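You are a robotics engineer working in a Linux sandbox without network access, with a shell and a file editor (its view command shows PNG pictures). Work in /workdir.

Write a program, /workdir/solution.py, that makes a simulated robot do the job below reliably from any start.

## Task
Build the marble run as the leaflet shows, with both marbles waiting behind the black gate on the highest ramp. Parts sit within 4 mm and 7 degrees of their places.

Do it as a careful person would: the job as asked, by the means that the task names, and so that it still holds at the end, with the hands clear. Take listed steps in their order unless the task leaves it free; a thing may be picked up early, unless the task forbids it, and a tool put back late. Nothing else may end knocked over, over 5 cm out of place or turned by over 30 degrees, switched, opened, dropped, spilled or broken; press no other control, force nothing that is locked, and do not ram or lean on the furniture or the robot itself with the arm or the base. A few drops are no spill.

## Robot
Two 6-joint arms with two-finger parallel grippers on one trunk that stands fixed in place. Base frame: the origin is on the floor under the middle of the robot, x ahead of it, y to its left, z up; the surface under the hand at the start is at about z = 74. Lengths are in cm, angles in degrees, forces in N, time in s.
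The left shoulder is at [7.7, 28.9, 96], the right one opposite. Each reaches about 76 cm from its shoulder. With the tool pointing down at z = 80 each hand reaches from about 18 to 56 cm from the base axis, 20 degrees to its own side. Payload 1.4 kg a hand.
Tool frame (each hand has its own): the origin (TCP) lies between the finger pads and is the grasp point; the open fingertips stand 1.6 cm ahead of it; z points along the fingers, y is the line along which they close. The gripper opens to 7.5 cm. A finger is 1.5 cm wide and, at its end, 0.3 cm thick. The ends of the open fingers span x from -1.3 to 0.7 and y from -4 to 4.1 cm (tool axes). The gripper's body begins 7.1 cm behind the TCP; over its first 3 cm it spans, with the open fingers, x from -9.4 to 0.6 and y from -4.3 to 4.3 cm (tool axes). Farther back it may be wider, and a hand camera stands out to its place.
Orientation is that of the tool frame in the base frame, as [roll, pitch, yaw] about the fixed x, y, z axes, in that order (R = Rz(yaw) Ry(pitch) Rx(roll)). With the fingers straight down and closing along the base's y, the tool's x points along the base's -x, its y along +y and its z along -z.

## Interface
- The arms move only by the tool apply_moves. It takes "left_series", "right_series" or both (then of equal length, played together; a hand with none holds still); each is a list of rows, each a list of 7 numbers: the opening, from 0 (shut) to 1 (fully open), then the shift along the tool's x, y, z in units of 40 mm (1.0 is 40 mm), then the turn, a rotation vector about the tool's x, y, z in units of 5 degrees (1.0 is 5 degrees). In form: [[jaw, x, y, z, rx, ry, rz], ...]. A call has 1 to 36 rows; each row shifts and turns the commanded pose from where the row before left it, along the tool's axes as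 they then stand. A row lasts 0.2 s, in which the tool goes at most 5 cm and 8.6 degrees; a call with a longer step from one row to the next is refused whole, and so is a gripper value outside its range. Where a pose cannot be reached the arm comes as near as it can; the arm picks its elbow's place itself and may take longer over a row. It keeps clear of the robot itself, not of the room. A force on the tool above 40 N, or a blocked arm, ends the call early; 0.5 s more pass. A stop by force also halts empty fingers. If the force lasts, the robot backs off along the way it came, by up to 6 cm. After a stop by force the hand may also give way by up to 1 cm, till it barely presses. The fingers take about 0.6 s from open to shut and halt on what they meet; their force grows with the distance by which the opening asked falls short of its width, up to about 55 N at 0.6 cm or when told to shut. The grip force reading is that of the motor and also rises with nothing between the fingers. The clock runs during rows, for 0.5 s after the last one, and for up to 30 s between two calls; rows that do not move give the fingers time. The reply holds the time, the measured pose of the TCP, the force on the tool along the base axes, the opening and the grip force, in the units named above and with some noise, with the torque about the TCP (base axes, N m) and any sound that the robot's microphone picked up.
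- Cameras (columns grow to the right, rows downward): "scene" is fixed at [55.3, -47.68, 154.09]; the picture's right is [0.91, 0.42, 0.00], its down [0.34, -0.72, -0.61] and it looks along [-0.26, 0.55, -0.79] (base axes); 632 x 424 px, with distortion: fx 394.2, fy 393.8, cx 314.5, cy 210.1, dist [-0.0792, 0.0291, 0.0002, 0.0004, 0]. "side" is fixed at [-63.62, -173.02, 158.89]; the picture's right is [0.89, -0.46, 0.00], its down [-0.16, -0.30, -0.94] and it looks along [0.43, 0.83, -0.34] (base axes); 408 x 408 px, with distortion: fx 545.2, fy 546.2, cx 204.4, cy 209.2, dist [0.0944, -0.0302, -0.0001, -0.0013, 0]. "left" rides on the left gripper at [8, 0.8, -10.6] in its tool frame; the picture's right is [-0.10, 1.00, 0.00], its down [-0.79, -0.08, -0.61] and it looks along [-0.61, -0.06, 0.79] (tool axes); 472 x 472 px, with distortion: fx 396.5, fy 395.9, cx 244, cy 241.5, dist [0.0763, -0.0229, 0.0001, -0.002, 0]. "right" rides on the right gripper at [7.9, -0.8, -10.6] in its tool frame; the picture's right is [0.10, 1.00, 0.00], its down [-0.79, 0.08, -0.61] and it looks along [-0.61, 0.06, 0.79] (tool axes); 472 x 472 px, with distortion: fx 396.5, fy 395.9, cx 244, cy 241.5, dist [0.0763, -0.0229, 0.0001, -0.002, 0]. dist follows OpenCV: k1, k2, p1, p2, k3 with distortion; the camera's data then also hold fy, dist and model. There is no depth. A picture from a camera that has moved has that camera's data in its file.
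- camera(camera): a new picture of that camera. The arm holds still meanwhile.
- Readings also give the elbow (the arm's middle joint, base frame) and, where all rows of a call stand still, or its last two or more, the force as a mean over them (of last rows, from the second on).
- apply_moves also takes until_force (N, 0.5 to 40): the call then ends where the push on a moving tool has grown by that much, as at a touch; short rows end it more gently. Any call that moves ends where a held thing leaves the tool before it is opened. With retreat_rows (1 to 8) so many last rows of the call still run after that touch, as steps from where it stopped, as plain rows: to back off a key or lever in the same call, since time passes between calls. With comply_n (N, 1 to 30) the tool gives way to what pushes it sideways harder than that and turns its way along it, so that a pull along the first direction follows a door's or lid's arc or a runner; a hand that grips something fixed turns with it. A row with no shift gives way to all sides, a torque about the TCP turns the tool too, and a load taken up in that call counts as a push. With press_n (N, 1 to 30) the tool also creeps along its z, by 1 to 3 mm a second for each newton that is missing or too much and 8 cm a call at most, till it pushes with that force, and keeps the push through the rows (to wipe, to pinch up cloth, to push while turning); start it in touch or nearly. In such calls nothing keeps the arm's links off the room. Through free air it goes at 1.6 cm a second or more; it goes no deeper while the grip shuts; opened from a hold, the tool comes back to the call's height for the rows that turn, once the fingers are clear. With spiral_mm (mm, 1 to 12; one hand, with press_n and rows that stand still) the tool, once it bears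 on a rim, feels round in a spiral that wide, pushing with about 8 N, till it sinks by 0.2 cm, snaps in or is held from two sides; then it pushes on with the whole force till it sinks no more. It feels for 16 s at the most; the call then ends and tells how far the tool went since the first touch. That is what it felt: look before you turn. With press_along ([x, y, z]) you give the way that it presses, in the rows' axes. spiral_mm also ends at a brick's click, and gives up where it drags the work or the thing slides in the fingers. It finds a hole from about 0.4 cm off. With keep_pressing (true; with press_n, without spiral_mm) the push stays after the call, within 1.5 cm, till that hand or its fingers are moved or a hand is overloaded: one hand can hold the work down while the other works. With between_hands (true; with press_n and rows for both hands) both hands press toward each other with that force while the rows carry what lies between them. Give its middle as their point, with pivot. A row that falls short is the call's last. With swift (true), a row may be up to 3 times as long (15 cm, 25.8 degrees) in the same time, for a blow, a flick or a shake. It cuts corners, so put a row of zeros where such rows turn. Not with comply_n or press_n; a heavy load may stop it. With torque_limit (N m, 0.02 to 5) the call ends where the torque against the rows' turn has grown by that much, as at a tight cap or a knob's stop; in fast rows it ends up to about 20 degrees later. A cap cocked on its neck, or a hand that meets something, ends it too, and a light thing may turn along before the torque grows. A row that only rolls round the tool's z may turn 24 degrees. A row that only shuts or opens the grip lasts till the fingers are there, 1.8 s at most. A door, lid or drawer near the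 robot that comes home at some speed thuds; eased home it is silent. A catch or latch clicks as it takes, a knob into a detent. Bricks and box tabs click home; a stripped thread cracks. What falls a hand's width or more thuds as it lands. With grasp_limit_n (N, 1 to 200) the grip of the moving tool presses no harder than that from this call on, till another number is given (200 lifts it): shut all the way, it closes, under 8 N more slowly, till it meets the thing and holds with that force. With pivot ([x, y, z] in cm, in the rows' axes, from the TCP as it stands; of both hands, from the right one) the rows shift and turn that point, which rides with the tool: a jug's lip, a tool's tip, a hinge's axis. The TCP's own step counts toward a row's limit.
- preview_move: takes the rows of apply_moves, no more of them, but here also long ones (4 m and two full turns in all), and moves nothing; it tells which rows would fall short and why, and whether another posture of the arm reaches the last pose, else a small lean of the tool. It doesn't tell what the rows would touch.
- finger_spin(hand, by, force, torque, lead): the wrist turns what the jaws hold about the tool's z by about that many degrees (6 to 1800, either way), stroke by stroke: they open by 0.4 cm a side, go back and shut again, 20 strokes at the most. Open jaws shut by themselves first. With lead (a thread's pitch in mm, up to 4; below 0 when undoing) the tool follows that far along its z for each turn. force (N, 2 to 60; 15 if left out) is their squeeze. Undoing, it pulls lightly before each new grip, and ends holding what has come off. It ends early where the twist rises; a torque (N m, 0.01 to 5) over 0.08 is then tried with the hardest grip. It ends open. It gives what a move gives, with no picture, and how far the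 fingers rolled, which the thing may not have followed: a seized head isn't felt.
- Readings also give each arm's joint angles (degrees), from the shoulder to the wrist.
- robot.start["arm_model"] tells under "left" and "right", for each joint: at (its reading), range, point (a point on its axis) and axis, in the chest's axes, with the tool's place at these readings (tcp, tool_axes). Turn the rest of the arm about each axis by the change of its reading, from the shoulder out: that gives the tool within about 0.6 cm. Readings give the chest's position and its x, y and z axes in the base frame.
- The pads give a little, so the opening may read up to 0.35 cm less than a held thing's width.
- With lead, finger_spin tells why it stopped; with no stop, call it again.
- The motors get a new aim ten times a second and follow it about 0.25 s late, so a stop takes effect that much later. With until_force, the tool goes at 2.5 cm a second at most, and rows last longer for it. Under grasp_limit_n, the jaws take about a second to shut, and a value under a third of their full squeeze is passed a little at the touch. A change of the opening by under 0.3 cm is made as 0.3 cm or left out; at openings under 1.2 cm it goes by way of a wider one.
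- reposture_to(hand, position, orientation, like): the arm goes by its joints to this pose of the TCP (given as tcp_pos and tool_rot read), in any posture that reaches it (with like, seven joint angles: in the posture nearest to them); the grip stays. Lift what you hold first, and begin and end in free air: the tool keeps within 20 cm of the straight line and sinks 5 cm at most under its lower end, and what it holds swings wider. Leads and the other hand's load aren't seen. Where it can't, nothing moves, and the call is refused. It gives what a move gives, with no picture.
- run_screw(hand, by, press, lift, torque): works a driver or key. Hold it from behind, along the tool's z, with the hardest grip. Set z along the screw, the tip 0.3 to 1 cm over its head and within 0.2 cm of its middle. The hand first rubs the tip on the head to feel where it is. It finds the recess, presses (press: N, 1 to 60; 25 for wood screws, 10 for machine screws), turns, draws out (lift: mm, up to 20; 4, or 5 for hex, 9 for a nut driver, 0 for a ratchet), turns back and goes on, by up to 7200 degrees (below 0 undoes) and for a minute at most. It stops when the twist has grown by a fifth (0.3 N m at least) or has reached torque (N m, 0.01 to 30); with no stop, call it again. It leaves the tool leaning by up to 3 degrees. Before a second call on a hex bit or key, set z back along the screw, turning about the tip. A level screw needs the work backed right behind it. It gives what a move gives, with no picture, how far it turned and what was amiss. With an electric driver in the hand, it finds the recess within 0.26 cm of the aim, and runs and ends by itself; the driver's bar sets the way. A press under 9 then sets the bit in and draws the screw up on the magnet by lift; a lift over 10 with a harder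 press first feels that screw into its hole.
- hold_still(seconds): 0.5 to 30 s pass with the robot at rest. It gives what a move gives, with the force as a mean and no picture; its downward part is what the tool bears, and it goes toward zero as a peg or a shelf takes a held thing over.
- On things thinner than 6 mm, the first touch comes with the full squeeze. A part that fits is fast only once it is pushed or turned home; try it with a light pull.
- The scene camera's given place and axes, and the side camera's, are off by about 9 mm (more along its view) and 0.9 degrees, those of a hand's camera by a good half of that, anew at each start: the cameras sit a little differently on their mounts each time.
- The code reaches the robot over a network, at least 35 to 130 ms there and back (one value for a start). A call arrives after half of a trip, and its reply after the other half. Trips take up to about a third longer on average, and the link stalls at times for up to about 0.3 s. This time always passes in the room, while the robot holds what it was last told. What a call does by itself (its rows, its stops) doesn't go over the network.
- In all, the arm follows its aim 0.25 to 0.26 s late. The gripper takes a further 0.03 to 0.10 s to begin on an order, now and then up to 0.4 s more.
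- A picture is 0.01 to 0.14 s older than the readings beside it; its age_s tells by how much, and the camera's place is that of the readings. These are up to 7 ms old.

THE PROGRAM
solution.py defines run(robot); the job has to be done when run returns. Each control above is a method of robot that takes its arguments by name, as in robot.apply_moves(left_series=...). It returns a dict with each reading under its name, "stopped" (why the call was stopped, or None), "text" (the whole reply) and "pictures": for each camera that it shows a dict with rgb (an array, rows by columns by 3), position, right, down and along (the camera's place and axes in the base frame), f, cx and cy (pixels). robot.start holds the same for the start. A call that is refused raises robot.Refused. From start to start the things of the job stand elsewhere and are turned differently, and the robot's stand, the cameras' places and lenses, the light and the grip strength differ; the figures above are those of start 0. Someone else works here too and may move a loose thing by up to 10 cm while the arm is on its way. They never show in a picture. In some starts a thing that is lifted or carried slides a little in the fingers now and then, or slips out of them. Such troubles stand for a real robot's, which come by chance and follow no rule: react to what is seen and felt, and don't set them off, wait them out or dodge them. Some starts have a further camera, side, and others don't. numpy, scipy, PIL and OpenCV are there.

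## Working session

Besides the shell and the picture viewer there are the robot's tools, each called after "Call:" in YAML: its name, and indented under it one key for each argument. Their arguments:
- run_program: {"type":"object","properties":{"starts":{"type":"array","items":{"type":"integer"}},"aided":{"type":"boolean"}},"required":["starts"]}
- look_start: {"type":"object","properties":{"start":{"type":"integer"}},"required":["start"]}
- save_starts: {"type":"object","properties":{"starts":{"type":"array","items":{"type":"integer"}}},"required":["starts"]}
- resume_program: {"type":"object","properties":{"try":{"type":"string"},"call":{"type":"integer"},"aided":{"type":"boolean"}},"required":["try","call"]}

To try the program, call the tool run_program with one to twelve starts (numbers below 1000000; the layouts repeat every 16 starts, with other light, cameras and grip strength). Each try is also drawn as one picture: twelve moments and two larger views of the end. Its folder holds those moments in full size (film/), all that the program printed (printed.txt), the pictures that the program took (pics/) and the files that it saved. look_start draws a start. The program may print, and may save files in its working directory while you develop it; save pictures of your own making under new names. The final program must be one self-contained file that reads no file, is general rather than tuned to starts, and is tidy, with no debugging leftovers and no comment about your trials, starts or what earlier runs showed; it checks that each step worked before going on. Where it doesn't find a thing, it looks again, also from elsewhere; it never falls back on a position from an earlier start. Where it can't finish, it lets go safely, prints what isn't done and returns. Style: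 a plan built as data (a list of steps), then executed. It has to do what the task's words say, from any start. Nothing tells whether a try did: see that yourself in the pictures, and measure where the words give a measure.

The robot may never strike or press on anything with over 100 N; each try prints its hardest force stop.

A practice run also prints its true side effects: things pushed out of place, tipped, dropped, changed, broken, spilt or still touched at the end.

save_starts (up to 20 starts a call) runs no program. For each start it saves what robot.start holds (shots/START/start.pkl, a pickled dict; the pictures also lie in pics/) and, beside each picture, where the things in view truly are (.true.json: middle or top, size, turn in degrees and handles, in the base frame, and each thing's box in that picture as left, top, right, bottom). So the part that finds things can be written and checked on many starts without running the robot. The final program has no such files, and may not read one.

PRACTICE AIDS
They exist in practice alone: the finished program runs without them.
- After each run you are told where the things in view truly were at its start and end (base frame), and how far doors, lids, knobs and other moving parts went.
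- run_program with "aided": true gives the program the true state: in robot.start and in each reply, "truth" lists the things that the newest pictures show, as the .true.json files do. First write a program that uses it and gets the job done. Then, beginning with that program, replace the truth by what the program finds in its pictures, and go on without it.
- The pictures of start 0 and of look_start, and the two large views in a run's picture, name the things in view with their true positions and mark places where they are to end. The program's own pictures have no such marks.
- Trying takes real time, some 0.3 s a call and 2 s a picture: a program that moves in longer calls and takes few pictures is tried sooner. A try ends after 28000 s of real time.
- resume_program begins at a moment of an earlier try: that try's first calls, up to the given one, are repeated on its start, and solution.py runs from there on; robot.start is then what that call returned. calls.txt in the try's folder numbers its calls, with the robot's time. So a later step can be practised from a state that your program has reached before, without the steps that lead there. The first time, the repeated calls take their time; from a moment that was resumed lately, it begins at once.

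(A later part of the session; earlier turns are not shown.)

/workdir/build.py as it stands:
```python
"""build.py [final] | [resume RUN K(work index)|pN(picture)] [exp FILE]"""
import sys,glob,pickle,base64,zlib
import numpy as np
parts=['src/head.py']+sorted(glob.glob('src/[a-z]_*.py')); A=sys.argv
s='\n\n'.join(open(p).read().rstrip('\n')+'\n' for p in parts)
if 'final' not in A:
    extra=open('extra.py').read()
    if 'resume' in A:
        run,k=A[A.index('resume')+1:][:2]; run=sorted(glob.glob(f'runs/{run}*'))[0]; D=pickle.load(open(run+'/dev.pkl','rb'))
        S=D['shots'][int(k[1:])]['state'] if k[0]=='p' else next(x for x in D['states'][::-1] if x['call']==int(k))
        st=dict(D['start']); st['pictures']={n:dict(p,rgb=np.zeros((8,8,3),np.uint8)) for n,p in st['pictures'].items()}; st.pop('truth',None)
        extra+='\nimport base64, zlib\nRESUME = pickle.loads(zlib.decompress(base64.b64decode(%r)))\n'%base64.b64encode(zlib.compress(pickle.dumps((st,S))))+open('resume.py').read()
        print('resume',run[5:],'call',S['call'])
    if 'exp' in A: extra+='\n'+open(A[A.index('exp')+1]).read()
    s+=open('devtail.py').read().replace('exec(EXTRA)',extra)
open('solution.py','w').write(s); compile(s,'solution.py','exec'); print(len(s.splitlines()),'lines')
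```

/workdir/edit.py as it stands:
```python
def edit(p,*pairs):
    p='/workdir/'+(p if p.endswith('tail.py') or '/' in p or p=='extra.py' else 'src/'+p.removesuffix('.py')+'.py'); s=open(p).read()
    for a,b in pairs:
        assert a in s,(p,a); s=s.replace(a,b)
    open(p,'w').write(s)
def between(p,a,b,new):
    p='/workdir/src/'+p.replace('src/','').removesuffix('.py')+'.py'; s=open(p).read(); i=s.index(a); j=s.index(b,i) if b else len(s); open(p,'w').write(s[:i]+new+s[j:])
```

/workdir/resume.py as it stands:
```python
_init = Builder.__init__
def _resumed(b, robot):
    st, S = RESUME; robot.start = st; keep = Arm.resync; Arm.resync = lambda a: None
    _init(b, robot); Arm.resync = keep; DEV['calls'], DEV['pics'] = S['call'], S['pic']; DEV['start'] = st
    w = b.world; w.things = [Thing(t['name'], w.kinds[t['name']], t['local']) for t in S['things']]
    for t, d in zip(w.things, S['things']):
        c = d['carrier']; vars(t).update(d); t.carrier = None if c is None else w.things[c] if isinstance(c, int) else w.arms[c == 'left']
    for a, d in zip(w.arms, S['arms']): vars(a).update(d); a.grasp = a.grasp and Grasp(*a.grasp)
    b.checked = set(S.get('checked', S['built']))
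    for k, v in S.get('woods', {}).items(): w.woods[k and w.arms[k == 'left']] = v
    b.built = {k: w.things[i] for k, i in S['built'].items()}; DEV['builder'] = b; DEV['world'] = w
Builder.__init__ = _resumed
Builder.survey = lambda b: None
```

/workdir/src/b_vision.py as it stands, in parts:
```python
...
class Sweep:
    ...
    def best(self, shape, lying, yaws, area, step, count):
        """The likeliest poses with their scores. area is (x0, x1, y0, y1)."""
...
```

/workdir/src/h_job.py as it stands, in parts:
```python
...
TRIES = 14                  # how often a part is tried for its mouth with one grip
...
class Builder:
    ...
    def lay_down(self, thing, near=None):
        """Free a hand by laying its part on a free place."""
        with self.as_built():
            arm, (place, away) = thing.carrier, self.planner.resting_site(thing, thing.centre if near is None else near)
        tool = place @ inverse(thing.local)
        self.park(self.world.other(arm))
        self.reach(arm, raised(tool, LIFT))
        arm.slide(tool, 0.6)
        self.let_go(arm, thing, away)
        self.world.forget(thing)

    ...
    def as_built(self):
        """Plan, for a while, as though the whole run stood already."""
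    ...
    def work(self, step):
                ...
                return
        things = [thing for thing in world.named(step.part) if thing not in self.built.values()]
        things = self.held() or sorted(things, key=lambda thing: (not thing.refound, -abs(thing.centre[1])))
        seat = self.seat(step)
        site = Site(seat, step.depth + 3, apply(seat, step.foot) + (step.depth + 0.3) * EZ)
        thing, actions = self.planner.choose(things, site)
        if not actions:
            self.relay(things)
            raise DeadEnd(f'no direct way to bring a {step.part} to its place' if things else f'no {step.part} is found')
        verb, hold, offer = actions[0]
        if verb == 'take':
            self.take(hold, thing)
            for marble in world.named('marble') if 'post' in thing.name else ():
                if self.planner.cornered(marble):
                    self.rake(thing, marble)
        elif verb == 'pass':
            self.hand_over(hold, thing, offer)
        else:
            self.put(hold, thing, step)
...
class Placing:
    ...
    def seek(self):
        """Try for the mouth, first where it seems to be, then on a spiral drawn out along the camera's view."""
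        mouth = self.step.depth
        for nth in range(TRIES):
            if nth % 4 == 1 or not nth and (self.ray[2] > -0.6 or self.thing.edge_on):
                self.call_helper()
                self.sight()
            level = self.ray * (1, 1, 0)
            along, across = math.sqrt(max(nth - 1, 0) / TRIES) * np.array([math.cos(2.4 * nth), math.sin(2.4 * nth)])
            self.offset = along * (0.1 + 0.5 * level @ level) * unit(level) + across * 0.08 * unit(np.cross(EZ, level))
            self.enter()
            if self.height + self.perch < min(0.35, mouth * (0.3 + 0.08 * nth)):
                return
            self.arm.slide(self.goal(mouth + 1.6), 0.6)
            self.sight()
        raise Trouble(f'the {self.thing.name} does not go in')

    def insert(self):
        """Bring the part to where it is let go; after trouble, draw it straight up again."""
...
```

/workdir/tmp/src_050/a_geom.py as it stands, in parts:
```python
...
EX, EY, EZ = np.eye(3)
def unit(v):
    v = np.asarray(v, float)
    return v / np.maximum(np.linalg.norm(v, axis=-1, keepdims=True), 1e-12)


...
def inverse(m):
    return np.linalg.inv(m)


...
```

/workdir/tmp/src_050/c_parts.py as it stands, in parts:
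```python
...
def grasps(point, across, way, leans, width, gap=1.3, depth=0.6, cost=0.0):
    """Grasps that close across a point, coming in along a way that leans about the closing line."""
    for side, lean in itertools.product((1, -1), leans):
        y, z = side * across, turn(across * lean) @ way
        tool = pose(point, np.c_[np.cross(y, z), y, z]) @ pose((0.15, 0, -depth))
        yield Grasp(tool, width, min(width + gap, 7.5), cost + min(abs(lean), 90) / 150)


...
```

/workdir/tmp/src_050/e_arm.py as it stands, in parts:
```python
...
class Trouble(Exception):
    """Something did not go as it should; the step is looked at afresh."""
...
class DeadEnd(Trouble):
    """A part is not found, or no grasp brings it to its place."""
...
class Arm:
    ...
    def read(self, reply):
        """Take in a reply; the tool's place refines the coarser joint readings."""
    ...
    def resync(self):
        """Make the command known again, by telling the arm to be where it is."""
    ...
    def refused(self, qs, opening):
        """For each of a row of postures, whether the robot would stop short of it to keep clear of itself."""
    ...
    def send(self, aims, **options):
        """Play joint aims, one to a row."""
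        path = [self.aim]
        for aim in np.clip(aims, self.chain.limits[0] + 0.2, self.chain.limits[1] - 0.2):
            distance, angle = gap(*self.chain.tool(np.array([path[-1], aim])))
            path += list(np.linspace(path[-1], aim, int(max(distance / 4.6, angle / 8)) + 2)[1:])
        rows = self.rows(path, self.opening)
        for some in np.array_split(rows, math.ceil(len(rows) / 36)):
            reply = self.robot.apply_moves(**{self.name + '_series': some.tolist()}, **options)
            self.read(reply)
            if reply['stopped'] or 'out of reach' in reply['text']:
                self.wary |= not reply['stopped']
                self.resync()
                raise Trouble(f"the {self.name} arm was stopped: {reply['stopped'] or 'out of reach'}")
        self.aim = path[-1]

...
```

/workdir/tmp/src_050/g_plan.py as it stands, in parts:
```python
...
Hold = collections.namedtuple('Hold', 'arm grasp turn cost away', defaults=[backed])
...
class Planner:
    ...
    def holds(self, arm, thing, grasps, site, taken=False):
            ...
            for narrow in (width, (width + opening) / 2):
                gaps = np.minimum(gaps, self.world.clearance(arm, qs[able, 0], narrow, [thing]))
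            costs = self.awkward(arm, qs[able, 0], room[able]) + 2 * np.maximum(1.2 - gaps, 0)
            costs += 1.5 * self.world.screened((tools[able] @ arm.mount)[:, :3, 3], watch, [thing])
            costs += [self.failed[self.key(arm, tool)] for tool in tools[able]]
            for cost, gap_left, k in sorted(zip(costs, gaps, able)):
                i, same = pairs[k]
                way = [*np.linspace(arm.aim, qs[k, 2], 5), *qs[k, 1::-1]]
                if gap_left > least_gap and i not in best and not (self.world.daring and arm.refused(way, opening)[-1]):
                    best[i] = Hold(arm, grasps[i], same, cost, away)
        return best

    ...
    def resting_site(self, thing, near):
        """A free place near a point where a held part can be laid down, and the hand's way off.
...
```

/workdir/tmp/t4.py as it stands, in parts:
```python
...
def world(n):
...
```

```bash
cd /workdir; cat src/a_geom.py src/c_parts.py src/d_chain.py
```

```text
# ---------------------------------------------------------------- geometry

EX, EY, EZ = np.eye(3)


def unit(v):
    v = np.asarray(v, float)
    return v / np.maximum(np.linalg.norm(v, axis=-1, keepdims=True), 1e-12)


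def dot(a, b):
    return (a * b).sum(axis=-1)


def turn(vector):
    """Rotation matrix of a rotation vector in degrees."""
    return cv2.Rodrigues(np.radians(np.asarray(vector, float)))[0]


def turn_of(matrix):
    """Rotation vector, in degrees, of a rotation matrix."""
    return Rotation.from_matrix(matrix).as_rotvec(degrees=True)


def pose(place=(0, 0, 0), axes=None):
    m = np.eye(4)
    m[:3, 3] = place
    if axes is not None:
        m[:3, :3] = axes
    return m


def flat(x, y, z, yaw=0.0):
    return pose((x, y, z), turn((0, 0, yaw)))


def inverse(m):
    return np.linalg.inv(m)


def apply(m, points):
    """Points moved by a pose, or by each of several poses."""
    place = m[:3, 3] if m.ndim == 2 else m[..., None, :3, 3]
    return np.asarray(points, float) @ np.swapaxes(m[..., :3, :3], -1, -2) + place


def nudge(six):
    """Pose of a shift (cm) and a rotation vector (degrees)."""
    return pose(six[:3], turn(six[3:]))


def six_of(m):
    return np.concatenate([m[..., :3, 3], turn_of(m[..., :3, :3])], axis=-1)


def swung(m, six, centre):
    """A pose shifted, and turned about a point, along the room's axes."""
    return pose(centre) @ nudge(six) @ pose(-np.asarray(centre)) @ m


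def gap(a, b):
    """Distance (cm) and angle (degrees) between two poses."""
    d = six_of(inverse(a) @ b)
    return np.linalg.norm(d[:3]), np.linalg.norm(d[3:])


def yaw_of(m):
    return math.degrees(math.atan2(m[1, 0], m[0, 0]))


def tilt_of(m):
    return math.degrees(math.acos(np.clip(m[2, 2], -1, 1)))


def wrap(angle, period=360.0):
    return (angle + period / 2) % period - period / 2


def raised(m, height):
    return pose((0, 0, height)) @ m


def backed(tool, distance):
    return tool @ pose((0, 0, -distance))


def withdrawn(tool, distance):
    """The tool moved away from what is between its fingers: halfway between back and up."""
    way = unit(tool[..., 2, :3] * (1, 0, 1) - 1.01 * EZ)
    out = np.array(tool)
    out[..., :3, 3] += distance * (tool[..., :3, :3] @ way[..., None])[..., 0]
    return out


def eased(tool, distance):
    """The tool raised, but by no more than an arm can manage at the end of its reach."""
    return raised(tool, min(distance, 4.5))


class Solid:
    """A convex body: the hull of some corners."""

    def __init__(self, corners):
        self.corners = np.asarray(corners, float)
        planes = np.unique(ConvexHull(self.corners).equations.round(5), axis=0)
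        self.normals, self.offsets = planes[:, :3], planes[:, 3]
        self.middle = (self.corners.min(0) + self.corners.max(0)) / 2
        self.radius = np.linalg.norm(self.corners - self.middle, axis=1).max()

    def distance(self, points):
        """Lower bound of the distance to the body; below zero inside it."""
        return (points @ self.normals.T + self.offsets).max(axis=-1)

    def blocks(self, eye, points):
        """Which of the points the body hides from the eye."""
        start = self.normals @ eye + self.offsets
        rate = (points - eye) @ self.normals.T
        rate[np.abs(rate) < 1e-9] = 1e-9
        at = -start / rate
        enter = np.where(rate < 0, at, 0).max(axis=1)
        leave = np.where(rate > 0, at, 1).min(axis=1)
        return np.minimum(leave, 1) > np.maximum(enter, 0)

    def edges(self):
        """Each edge as its two ends and the normals of its two faces."""
        on = np.abs(self.corners @ self.normals.T + self.offsets) < 1e-3
        for i, j in itertools.combinations(range(len(self.corners)), 2):
            faces = self.normals[on[i] & on[j]]
            if len(faces) == 2:
                yield self.corners[i], self.corners[j], faces[0], faces[1]


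def block(xs, ys, zs, frame=None):
    corners = np.array(list(itertools.product(xs, ys, zs)), float)
    return Solid(corners if frame is None else apply(frame, corners))


def circle(radius, z=0.0, count=16, at=(0, 0)):
    a = (np.arange(count) + 0.5) * 2 * np.pi / count
    return np.c_[at[0] + radius * np.cos(a), at[1] + radius * np.sin(a), np.full(count, z)]
# ---------------------------------------------------------------- the parts (cm)

TABLE, BOARD, DECK = 74.0, 74.9, 76.6       # tops of the table, the parts boards and the base
POSTS = {'blue': 5.8, 'green': 9.4, 'yellow': 13.0, 'red': 16.6}
SOCKETS = {'blue': flat(6, -1, 0, 90), 'green': flat(-1, -6, 0, 0),     # x: the way its ramp runs
           'yellow': flat(-6, 1, 0, -90), 'red': flat(1, 6, 0, 180)}
RING = (6.0, 6.6)
PEGS = [(0.6, y) for y in (-8.8, -2.4, 4.0, 10.4)]
HOLDERS = {'blue': (3.5, 5), 'green': (-4, 5), 'yellow': (3.5, 11), 'red': (-4, 11)}
LEANS = list(itertools.product((0, -9, 9), repeat=2))      # how a post can stand in its holder
HOMES = {'ramp': ('ramp board', [flat(*peg, 0.3, yaw) for peg in PEGS for yaw in (0, 180)]),
         'gate': ('post board', [flat(4.5, -2.5, 0)]),
         **{colour + ' post': ('post board', [swung(flat(*holder, POSTS[colour] / 2), (0, 0, 0, *lean, 0),
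                                                    (*holder, 0.7)) for lean in LEANS])
            for colour, holder in HOLDERS.items()}}
SOCKET_DEPTH, COLLAR_DEPTH, SLOT, MARBLE = 2.0, 2.1, 2.84, 1.25
FALL = math.tan(math.radians(8))
TROUGH = np.array([[1, 0, 0, 0], [0, 1, 0, 0], [-FALL, 0, 1, 2.43], [0, 0, 0, 1]])

PAD = (0, 0, 0.6)                           # the middle of the grip, in the tool's frame
CAMERA, GAZE = (8, 0, -10.6), (-0.61, 0, 0.79)      # the hand's camera and the way it looks
Grasp = collections.namedtuple('Grasp', 'tool width opening cost')
TRICKY = 3.0                                # the cost of grasps that are a last resort


def finger_rings(opening, side):
    """A finger's sections from its end back to the palm, in the tool's frame."""
    sections = [(1.55, -0.55, 0.27), (-1.2, -3.0, 0.75), (-4.0, -5.5, 1.9), (-6.6, -9.4, 2.5)]
    return np.array([[(x, side * (opening / 2 + y), z)
                      for x, y in ((0.58, 0), (0.58, thick), (back, 0.3), (back, 0))]
                     for z, back, thick in sections])


@functools.lru_cache(None)
def gripper(opening):
    """The hand's body at an opening, and dots all over it."""
    body = Shape()
    body.solids = [block((-9.4, 0.6), (-4.5, 4.5), (-10.1, -6.6)),
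                   block((-8.6, -0.2), (-4.2, 4.2), (-14, -10.1)),
                   block((-0.2, 8), (-1.2, 1.2), (-12.6, -11.2)),
                   block((6.8, 9.4), (-2, 2), (-12.2, -9.4))]
    dots = []
    for solid in body.solids:
        sides = zip(solid.corners.min(0), solid.corners.max(0))
        grid = np.array(list(itertools.product(*(np.linspace(a, b, math.ceil((b - a) / 2.2) + 1)
                                                 for a, b in sides))))
        dots += list(grid[solid.distance(grid) > -0.01])
    for side in (-1, 1):
        rings = finger_rings(opening, side)
        for low, high, rows in zip(rings, rings[1:], (5, 3, 3)):
            body.solids.append(Solid(np.r_[low, high]))
            for inner, outer, outer_back, inner_back in np.linspace(low, high, rows + 1):
                count = math.ceil((inner[0] - inner_back[0]) / 1.5) + 1
                dots += [*np.linspace(inner, inner_back, count), *np.linspace(outer, outer_back, count)]
    return body, np.unique(np.round(dots, 3), axis=0)


def hand_dots(opening):
    """Dots all over the hand, and a margin for each that grows away from the fingertips."""
    dots = gripper(round(opening, 1))[1]
    return dots, 0.7 * ramp_up(-dots[:, 2], 1, 8)


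def hand_shape(opening, own):
    """What of a hand can hide things from a camera: from its own, the palm and fingers alone."""
    shape, solids = Shape(), gripper(round(opening, 1))[0].solids
    shape.solids = solids[:1] + solids[4:] if own else solids
    return shape


def finger_edges(opening):
    """The outline of the two fingers as their own hand's camera sees it."""
    edges = Shape(step=0.2)
    outer = np.array([(0.57, 0.27, 1.3), (0.585, 0.74, -1.2), (0.595, 1.9, -4.0)])
    outer[0, 1] = 0.305
    inner = np.array([(-0.64, 0, 1.4), (-1.775, 0, 0.14), (-5.5, 0.25, -4.0)])
    end = np.array([(0.57, 0.03, 1.51), (0.57, 0.24, 1.51)])
    for side in (-1, 1):
        for line, out in ((outer, side * EY), (inner, -side * EY), (end, EZ)):
            line = (line + (0, opening / 2, 0)) * (1, side, 1)
            for a, b in zip(line, line[1:]):
                for point in edges.along(a, b):
                    edges.add_samples([point, unit(b - a), out, out], Shape.OUTER, '')
    return edges


def grasps(point, across, way, leans, width, gap=1.3, depth=0.6, cost=0.0):
    """Grasps that close across a point, coming in along a way that leans about the closing line."""
    for side, lean in itertools.product((1, -1), leans):
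        y, z = side * across, turn(across * lean) @ way
        tool = pose(point, np.c_[np.cross(y, z), y, z]) @ pose((0.15, 0, -depth))
        yield Grasp(tool, width, min(width + gap, 7.5), cost + min(abs(lean), 90) / 150)


class Kind:
    """What a sort of part looks like, how it can lie and how it can be held."""

    def __init__(self, shape, solids=None, turns=(0,), flips=(), holds=(), weight_at=None, step=0.5,
                 force=45, lift=4.5):
        self.shape, self.solids, self.step = shape, solids or shape.solids, step
        self.force, self.lift = force, lift     # the grip's force; how far it is lifted straight up
        self.hider = shape
        corners = np.concatenate([solid.corners for solid in self.solids])
        self.corners, self.box = corners, block(*zip(corners.min(0), corners.max(0)))
        self.hull, self.middle, self.radius = Solid(corners), self.box.middle, self.box.radius
        edges = [np.linspace(a, b, math.ceil(np.linalg.norm(b - a) / 1.5) + 1)
                 for solid in self.solids for a, b, _, _ in solid.edges()]
        dots = np.concatenate(edges)
        self.dots = dots[np.unique(np.round(dots / 0.7), axis=0, return_index=True)[1]]
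        self.same = np.array([pose(axes=turn(EZ * yaw) @ turn(flip))
                              for flip in (0 * EX, *flips) for yaw in turns])
        self.period = 360 / len(turns)
        self.grasps = sorted(filter(self.takes, holds), key=lambda grasp: grasp.cost)
        self.rests = self.resting(self.middle if weight_at is None else np.array(weight_at))

    def distance(self, points, radii=0):
        """Distance of points, or balls, from the part; from its box where that is far enough."""
        out = self.box.distance(points)
        near = out - radii < 4
        if near.any():
            out[near] = np.min([solid.distance(points[near]) for solid in self.solids], axis=0)
        return out - radii

    def takes(self, grasp):
        """Whether the hand fits round the part, open and shut."""
        _, shut = gripper(grasp.width + 0.1)
        palm = shut[shut[:, 2] < -6]
        return (self.distance(apply(grasp.tool, shut)).min() > 0.02
                and self.distance(apply(grasp.tool, palm)).min() > 0.6)

    def resting(self, centre):
        """The poses in which the part can lie on a level surface, upright first."""
        hull, downs, rests = self.hull, [], []
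        for k in np.argsort(hull.normals[:, 2]):
            normal, offset = hull.normals[k], hull.offsets[k]
            foot = centre - (centre @ normal + offset + 0.01) * normal
            known = any((self.same[:, :3, :3] @ normal @ down > 0.97).any() for down in downs)
            if hull.distance(foot) < -0.005 and not known and not (rests and -offset > 5):
                downs.append(normal)
                axes = Rotation.align_vectors([-EZ], [normal])[0].as_matrix()
                rests.append(pose((0, 0, -offset), axes))
        return rests

    def yaws(self, rest):
        """The turns about the vertical at which the part, lying so, looks different."""
        if not len(self.shape.rows):
            return [0]
        alike = sum((rest @ same @ inverse(rest))[2, 2] > 0.99 for same in self.same)
        span = np.hypot(*(apply(rest, self.corners) - apply(rest, self.middle))[:, :2].T).max()
        count = 1 if alike > 8 else math.ceil(2 * np.pi / alike * span / self.step / 1.3)
        return np.arange(count) * 360 / alike / count

    def up(self, place):
        """The direction that would be straight up in the nearest of the part's resting poses."""
        ups = np.array([(place @ same @ inverse(rest))[:3, 2] for rest in self.rests for same in self.same])
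        return ups[ups[:, 2].argmax()] if len(self.shape.rows) else EZ

    def leans(self, place):
        return self.up(place)[2] < 0.99

    def levelled(self, place):
        """The pose set straight, if it is close to one in which the part can lie."""
        tilt = np.degrees(np.cross(self.up(place), EZ)) * (not self.leans(place))
        return swung(place, np.r_[0, 0, 0, tilt], apply(place, self.middle))


def make_base():
    shape = Shape([block((-10, 10), (-10, 10), (-2.3, 0))], 'wood', 0.5)
    shape.solids, shape.step = [block((-10, 10), (-10, 10), (-2.3, -0.08))], 0.35
    for colour, socket in SOCKETS.items():
        for half, z, up, out, tint in ((1.5, 0.1, 1, 1, colour), (1.5, 0, -1, 1, colour), (1.09, 0.1, 1, -1, '')):
            shape.add_square(half, z, up, out, Shape.FAINT, tint, socket[:2, 3])
    shape.step = 0.6
    for radius, out in ((3.3, 1), (3.0, -1)):
        shape.add_circle(radius, 0.42, 1, out, Shape.OUTER, 'white', RING)
    return Kind(shape, [block((-10, 10), (-10, 10), (TABLE - DECK, 0))], step=0.7)


def make_board(length, fittings):
    shape = Shape([block((-8, 8), (-length / 2, length / 2), (-0.9, 0))], 'wood', 0.6)
    shape.add([block((x - a, x + a), (y - b, y + b), (0, height))
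               for x, y, a, b, height in fittings], '')
    kind = Kind(shape, step=0.8)
    kind.hider = Shape()
    kind.hider.solids = shape.solids[1:]
    return kind


def make_leaflet():
    sheet = block((-21, 21), (0, 0.2), (0, 29.7), pose(axes=turn((-26.8, 0, 0))))
    return Kind(Shape([sheet], 'white', 1.2), step=1.5,
                solids=[sheet, Solid(np.r_[sheet.corners, [(-15, 19.3, 0), (15, 19.3, 0)]])])


def make_post(colour):
    half = POSTS[colour] / 2
    holds = [*grasps((0, 0, half - 1.3), EY, -EZ, range(-100, 101, 10), 2.0, gap=1.6),
             *grasps((0, 0, max(half - 4.5, 0)), EY, -EZ, range(-120, 121, 15), 2.0, gap=1.6, cost=1.0),
             *grasps((0, 0, half - 1.3), EY, -EZ, (-100, -75, 75, 100), 2.0, gap=1.6, depth=1.2, cost=1.0)]
    # The hand's camera is to see the post's foot, and not from above, where its tilt does not show.
    feet = np.array([apply(inverse(grasp.tool), -half * EZ) for grasp in holds])
    aside = np.array([np.hypot(*apply(grasp.tool, CAMERA)[:2]) for grasp in holds])
    blind = 1.9 * ramp_up(aside, 5.5, 2.5) + 2.3 * ramp_up(unit(feet - CAMERA) @ GAZE, 0.89, 0.84)
    holds = [grasp._replace(cost=grasp.cost + cost) for grasp, cost in zip(holds, blind)]
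    holds += [grasp._replace(tool=pose(axes=turn(180 * EX)) @ grasp.tool) for grasp in holds]
    kind = Kind(Shape([block((-0.992, 0.992), (-0.992, 0.992), (-half, half))], colour, 0.2, 0.115),
                turns=(0, 90, 180, 270), flips=[180 * EX], holds=holds, step=0.4)
    kind.same = kind.same[:4]       # both ends look alike, but the upper one is to stay up
    return kind


def make_ramp():
    high, low = -6.9, 5.7
    collar = np.array(list(itertools.product((-1.46, 1.46), (-1.46, 1.46), (0.0, 1.0))))
    collar[:, 2] *= TROUGH[2, 3] - FALL * collar[:, 0]
    solids = [block((high, low), (-1.9, 1.9), (0, 0.31), TROUGH),
              block((high, low), (1.6, 1.9), (0, 1.6), TROUGH),
              block((high, low), (-1.9, -1.6), (0, 1.6), TROUGH),
              block((high, high + 4.3), (-1.9, -1.6), (0, 3.1), TROUGH),
              block((high, high + 0.3), (-1.9, 1.9), (0, 1.6), TROUGH), Solid(collar)]
    ribs = [block((SLOT + 0.25 * a, SLOT + 0.45 * a), (1.36 * b, 1.6 * b), (0.31, 1.58), TROUGH)
            for a in (-1, 1) for b in (-1, 1)]
    holds = []
    for x, cost in ((0, 0), (-1.6, 0.4), (1.6, 0.5), (-4.8, 1.2), (4.4, 1.4)):
        holds += grasps(apply(TROUGH, (x, 0, 0.8)), EY, -EZ, range(-170, 181, 10), 3.8, cost=cost)
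        holds += grasps(apply(TROUGH, (x, 0, 0.4)), EY, -EZ, range(120, 241, 20), 3.8, depth=0.8, cost=cost + 0.5)
    for side in (-1, 1):
        holds += grasps((0, 0, 1.0), EX, side * EY, range(-90, 91, 15), 2.92, cost=2.0)
        for x in (-4.6, -2.3, 2.4, 4.4):        # across a wall and the floor, for a ramp that lies on its side
            wall = 3.1 if side > 0 and x < -2.6 else 1.6
            holds += grasps(apply(TROUGH, (x, -1.7 * side, wall / 2)), unit((FALL, 0, 1)), side * EY,
                            range(-45, 46, 15), 0.99 * wall, gap=1.8, depth=0.4, cost=TRICKY)
    for y in (-0.5, 0.5):
        holds += grasps(apply(TROUGH, (high + 0.15, y, 1.35)), EX, -EZ, range(-45, 46, 15), 0.3,
                        gap=2.0, depth=0.95, cost=TRICKY)
    holds += grasps((0, 0, 0.8), EY, EZ, range(-75, 76, 15), 2.92, cost=2.0)
    return Kind(Shape(solids + ribs), solids, holds=holds, weight_at=(-0.8, 0, 2.9))


def make_cup():
    shape = Round(2.95, 2.8, 'orange', 0.3)
    for radius, z, up, out in ((2.95, 2.8, 1, 1), (2.65, 2.8, 1, -1), (2.95, 0, -1, 1)):
        shape.add_circle(radius, z, up, out, Shape.OUTER, 'orange')
    holds = [*grasps((0, 0, 1.7), EY, -EZ, range(-60, 61, 15), 5.9, gap=1.6),
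             *grasps((0, 0, 1.1), EY, -EZ, range(120, 241, 30), 5.9, gap=1.6)]
    return Kind(shape, turns=range(0, 360, 15), holds=holds, force=18)


def make_gate():
    solids = [block((-0.2, 0.2), (-1.55, 1.55), (0, 2.3)), block((-0.2, 0.2), (-1.2, 1.2), (2.3, 3.7))]
    holds = [grasp for lean in range(-70, 71, 10)       # by the tab, with the fingers clear of the shoulders
             for grasp in grasps((0, 0, 3.35 + abs(lean) / 220), EY, -EZ, [lean], 2.4, gap=1.6, depth=1.05)]
    holds += [*grasps((0, 0, 3.0), EX, -EZ, range(-70, 71, 10), 0.4, gap=1.8, cost=2.0),
              *grasps((0, 0, 0.8), EY, -EZ, range(-170, 181, 20), 3.1, depth=1.2, cost=1.0),
              *grasps((0, 0, 0.8), EX, -EZ, range(90, 271, 30), 0.4, gap=1.8, cost=1.0)]
    kind = Kind(Shape(solids, 'black', 0.15, 0.1), turns=(0, 180), holds=holds, step=0.3)
    kind.rests.sort(key=lambda rest: -abs(rest[2, 0]))      # out of its holder it lies flat
    return kind


def make_marble():
    holds = [next(grasps((0, 0, 0), EY, -EZ, [0], 2.5, gap=1.6, depth=0.9))]
    for roll, lean in itertools.product(range(-28, 29, 7), (0, 7.5)):
        axes = turn(lean * EZ) @ turn(roll * EX)
        holds += [next(grasps((0, 0, 0), axes @ EY, axes @ -EZ, [lean], 2.5, gap=0.9, depth=1.35, cost=TRICKY))]
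    shape = Round(0.98 * MARBLE, 0, 'teal', 0.15)       # its very rim mirrors the surroundings
    kind = Kind(shape, turns=range(0, 360, 15), holds=holds, step=0.4,
                flips=[lean * EY for lean in range(-60, 61, 15) if lean], force=15, lift=0)
    kind.rests = [pose((0, 0, MARBLE))]
    return kind


def make_kinds():
    holders = [(x, y, 1.5, 1.5, 1.4) for x, y in HOLDERS.values()]
    holders += [(4.5, -2.5, 0.67, 2.03, 0.9), (2.5, -9.8, 0.8, 0.8, 0.3), (-4.5, -9.8, 0.8, 0.8, 0.3)]
    pegs = [(x, y, 1.0, 1.0, 2.3) for x, y in PEGS]
    return {'base': make_base(), 'leaflet': make_leaflet(),
            'post board': make_board(28, holders), 'ramp board': make_board(27, pegs),
            'cup': make_cup(), 'ramp': make_ramp(), 'gate': make_gate(), 'marble': make_marble(),
            **{colour + ' post': make_post(colour) for colour in POSTS}}
# ---------------------------------------------------------------- kinematics

JOINTS = [0, 1, 3, 4, 5, 6]               # the six readings that belong to real joints
DOWN = np.diag([-1.0, 1.0, -1.0])


def about(axis, degrees):
    """Rotation matrices about one of the three axes."""
    angle = np.radians(degrees)
    i, j = (axis + 1) % 3, (axis + 2) % 3
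    m = np.zeros(np.shape(angle) + (3, 3))
    m[..., axis, axis] = 1
    m[..., i, i] = m[..., j, j] = np.cos(angle)
    m[..., j, i] = np.sin(angle)
    m[..., i, j] = -np.sin(angle)
    return m


class Chain:
    """An arm's geometry: a turning foot, three parallel joints, and a wrist that swings and rolls."""

    def __init__(self, model, chest):
        point = np.array(model['point'])[JOINTS] + chest
        at = np.array(model['at'])[JOINTS]
        self.limits = np.array(model['range'])[JOINTS].T
        self.hand = model['axis'][0][2]
        self.foot = np.r_[point[0, :2], point[1, 2]]
        heading = about(2, self.hand * at[0])
        upper, fore, wrist = np.diff(point[1:5], axis=0) @ heading
        down = about(1, at[1:4].sum())[:, 2]
        self.offset = (point[1] - point[0]) @ heading[:, 0]
        self.lengths = np.linalg.norm(upper), np.linalg.norm(fore), wrist @ down
        self.kink = math.degrees(math.atan2(fore[0], fore[2])) - at[1] - at[2]
        self.tip = np.zeros(3)
        bare = self.tool(at)
        self.tip = (model['tcp'] + np.asarray(chest) - bare[:3, 3]) @ bare[:3, :3]

    def links(self, q):
        """For joint angles: shoulder, elbow, wrist, hand pivot; the joints' axes; the tool's pose."""
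        q = np.asarray(q, float)
        heading = about(2, self.hand * q[..., 0])
        pitches = np.cumsum(q[..., 1:4], axis=-1) + (0, self.kink, 0)
        points = [self.foot + self.offset * heading[..., 0]]
        for i, length in enumerate(self.lengths):
            frame = heading @ about(1, pitches[..., i])
            points.append(points[-1] + length * frame[..., 2])
        axes = frame @ about(0, self.hand * (q[..., 4] - 90)) @ about(2, self.hand * q[..., 5])
        tool = np.zeros(q.shape[:-1] + (4, 4))
        tool[..., :3, :3], tool[..., :3, 3], tool[..., 3, 3] = axes, points[-1] + axes @ self.tip, 1
        pins = [self.hand * heading[..., 2], *[heading[..., 1]] * 3,
                self.hand * frame[..., 0], self.hand * axes[..., 2]]
        return np.stack(points, axis=-2), np.stack(pins, axis=-2), tool

    def tool(self, q):
        return self.links(q)[2]

    def slopes(self, q, point):
        """Shift (cm) and turn (degrees) of a point on the hand for one degree of each joint."""
        points, pins, _ = self.links(q)
        centres = np.r_[[self.foot], points, points[-1:]]
        return np.r_[np.radians(np.cross(pins, point - centres)).T, pins.T]

    def torques(self, q):
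        """Roughly what the arm's own weight puts on each joint, in N m."""
        points, pins, tool = self.links(q)
        palm = tool[..., :3, 3] + tool[..., :3, :3] @ (-4, 0, -9)
        shoulder, elbow, wrist, pivot = np.moveaxis(points, -2, 0)
        masses = [(1, 1.0, (shoulder + elbow) / 2), (2, 1.0, (elbow + wrist) / 2),
                  (3, 0.8, pivot), (5, 0.7, palm)]
        out = np.zeros(np.shape(q))
        for joint, centre in enumerate([shoulder, elbow, wrist, pivot, pivot], 1):
            lever = sum(kg * (place - centre) for last, kg, place in masses if last >= joint)
            out[..., joint] = 0.0981 * (pins[..., joint, :] * np.cross(lever, -EZ)).sum(axis=-1)
        return out

    def solve(self, tool):
        """Joint angles for tool poses, elbow up, and how many degrees they are from any limit."""
        upper, fore, wrist = self.lengths
        pivot = tool[..., :3, 3] - tool[..., :3, :3] @ self.tip - self.foot
        heading = np.degrees(np.arctan2(pivot[..., 1], pivot[..., 0]))
        m = about(2, -heading) @ tool[..., :3, :3]
        pitch = np.arctan2(m[..., 0, 2], m[..., 2, 2]) % (2 * np.pi)
        out = np.hypot(pivot[..., 0], pivot[..., 1]) - self.offset - wrist * np.sin(pitch)
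        up = pivot[..., 2] - wrist * np.cos(pitch)
        stretch = (out ** 2 + up ** 2 - upper ** 2 - fore ** 2) / (2 * upper * fore)
        bend = np.arccos(np.clip(stretch, -1, 1))
        lean = np.arctan2(out, up) - np.arctan2(fore * np.sin(bend), upper + fore * np.cos(bend))
        lean, bend, pitch = np.degrees([lean, bend, pitch])
        elbow = bend - self.kink
        q = np.stack([self.hand * heading, lean, elbow, pitch - lean - elbow,
                      90 - self.hand * np.degrees(np.arcsin(np.clip(m[..., 1, 2], -1, 1))),
                      self.hand * np.degrees(np.arctan2(m[..., 1, 0], m[..., 1, 1]))], axis=-1)
        return q, np.where(stretch < 1, self.room(q), -9)

    def room(self, q):
        """Degrees to the nearest limit: a joint's end, a straight elbow, or the hand over the foot."""
        room = np.minimum(q - self.limits[0], self.limits[1] - q).min(axis=-1)
        pitches = np.radians(np.cumsum(q[..., 1:4], axis=-1) + (0, self.kink, 0))
        out = self.offset + np.sin(pitches) @ self.lengths
        bend = np.radians(np.maximum(q[..., 2] + self.kink, 0))
        spare = (math.cos(math.radians(4)) - np.cos(bend / 2)) * sum(self.lengths[:2])
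        return np.min([room, 3 * spare, 2 * (out - 4)], axis=0)
```

```bash
cd /workdir; cat > tmp/e52.py <<'E'
import sys; sys.path.insert(0,'/workdir')
from edit import *
edit('g_plan',("""                if gap_left > least_gap and i not in best and not (self.world.daring and arm.refused(way, opening)[-1]):
                    best[i] = Hold(arm, grasps[i], same, cost, away)
""","""                if gap_left > least_gap and i not in best:
                    if not (self.world.daring and arm.refused(way, opening)[-1]):
                        best[i] = Hold(arm, grasps[i], same, cost, away)
"""))
edit('h_job',("""        with self.as_built():
            arm, (place, away) = thing.carrier, self.planner.resting_site(thing, thing.centre if near is None else near)
        tool = place @ inverse(thing.local)
""","""        with self.as_built():
            place, away = self.planner.resting_site(thing, thing.centre if near is None else near)
        arm, tool = thing.carrier, place @ inverse(thing.local)
"""),
("""            raise DeadEnd(f'no direct way to bring a {step.part} to its place' if things else f'no {step.part} is found')
""","""            raise DeadEnd(f'no direct way to bring a {step.part} to its place' if things
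                          else f'no {step.part} is found')
"""),
("""            along, across = math.sqrt(max(nth - 1, 0) / TRIES) * np.array([math.cos(2.4 * nth), math.sin(2.4 * nth)])
            self.offset = along * (0.1 + 0.5 * level @ level) * unit(level) + across * 0.08 * unit(np.cross(EZ, level))
""","""            along, across = (0.1 + 0.5 * level @ level) * unit(level), 0.08 * unit(np.cross(EZ, level))
            radius, angle = math.sqrt(max(nth - 1, 0) / TRIES), 2.4 * nth
            self.offset = radius * (math.cos(angle) * along + math.sin(angle) * across)
"""))
edit('e_arm',("""            reply = self.robot.apply_moves(**{self.name + '_series': some.tolist()}, **options)
            self.read(reply)
""","""            try:
                reply = self.robot.apply_moves(**{self.name + '_series': some.tolist()}, **options)
            except self.robot.Refused as refusal:
                self.resync()
                raise Trouble(f'a move of the {self.name} arm was refused: {refusal}') from None
            self.read(reply)
"""))
E
python3 tmp/e52.py; python3 build.py; cp -r src tmp/src_051
```

```text
2998 lines
```

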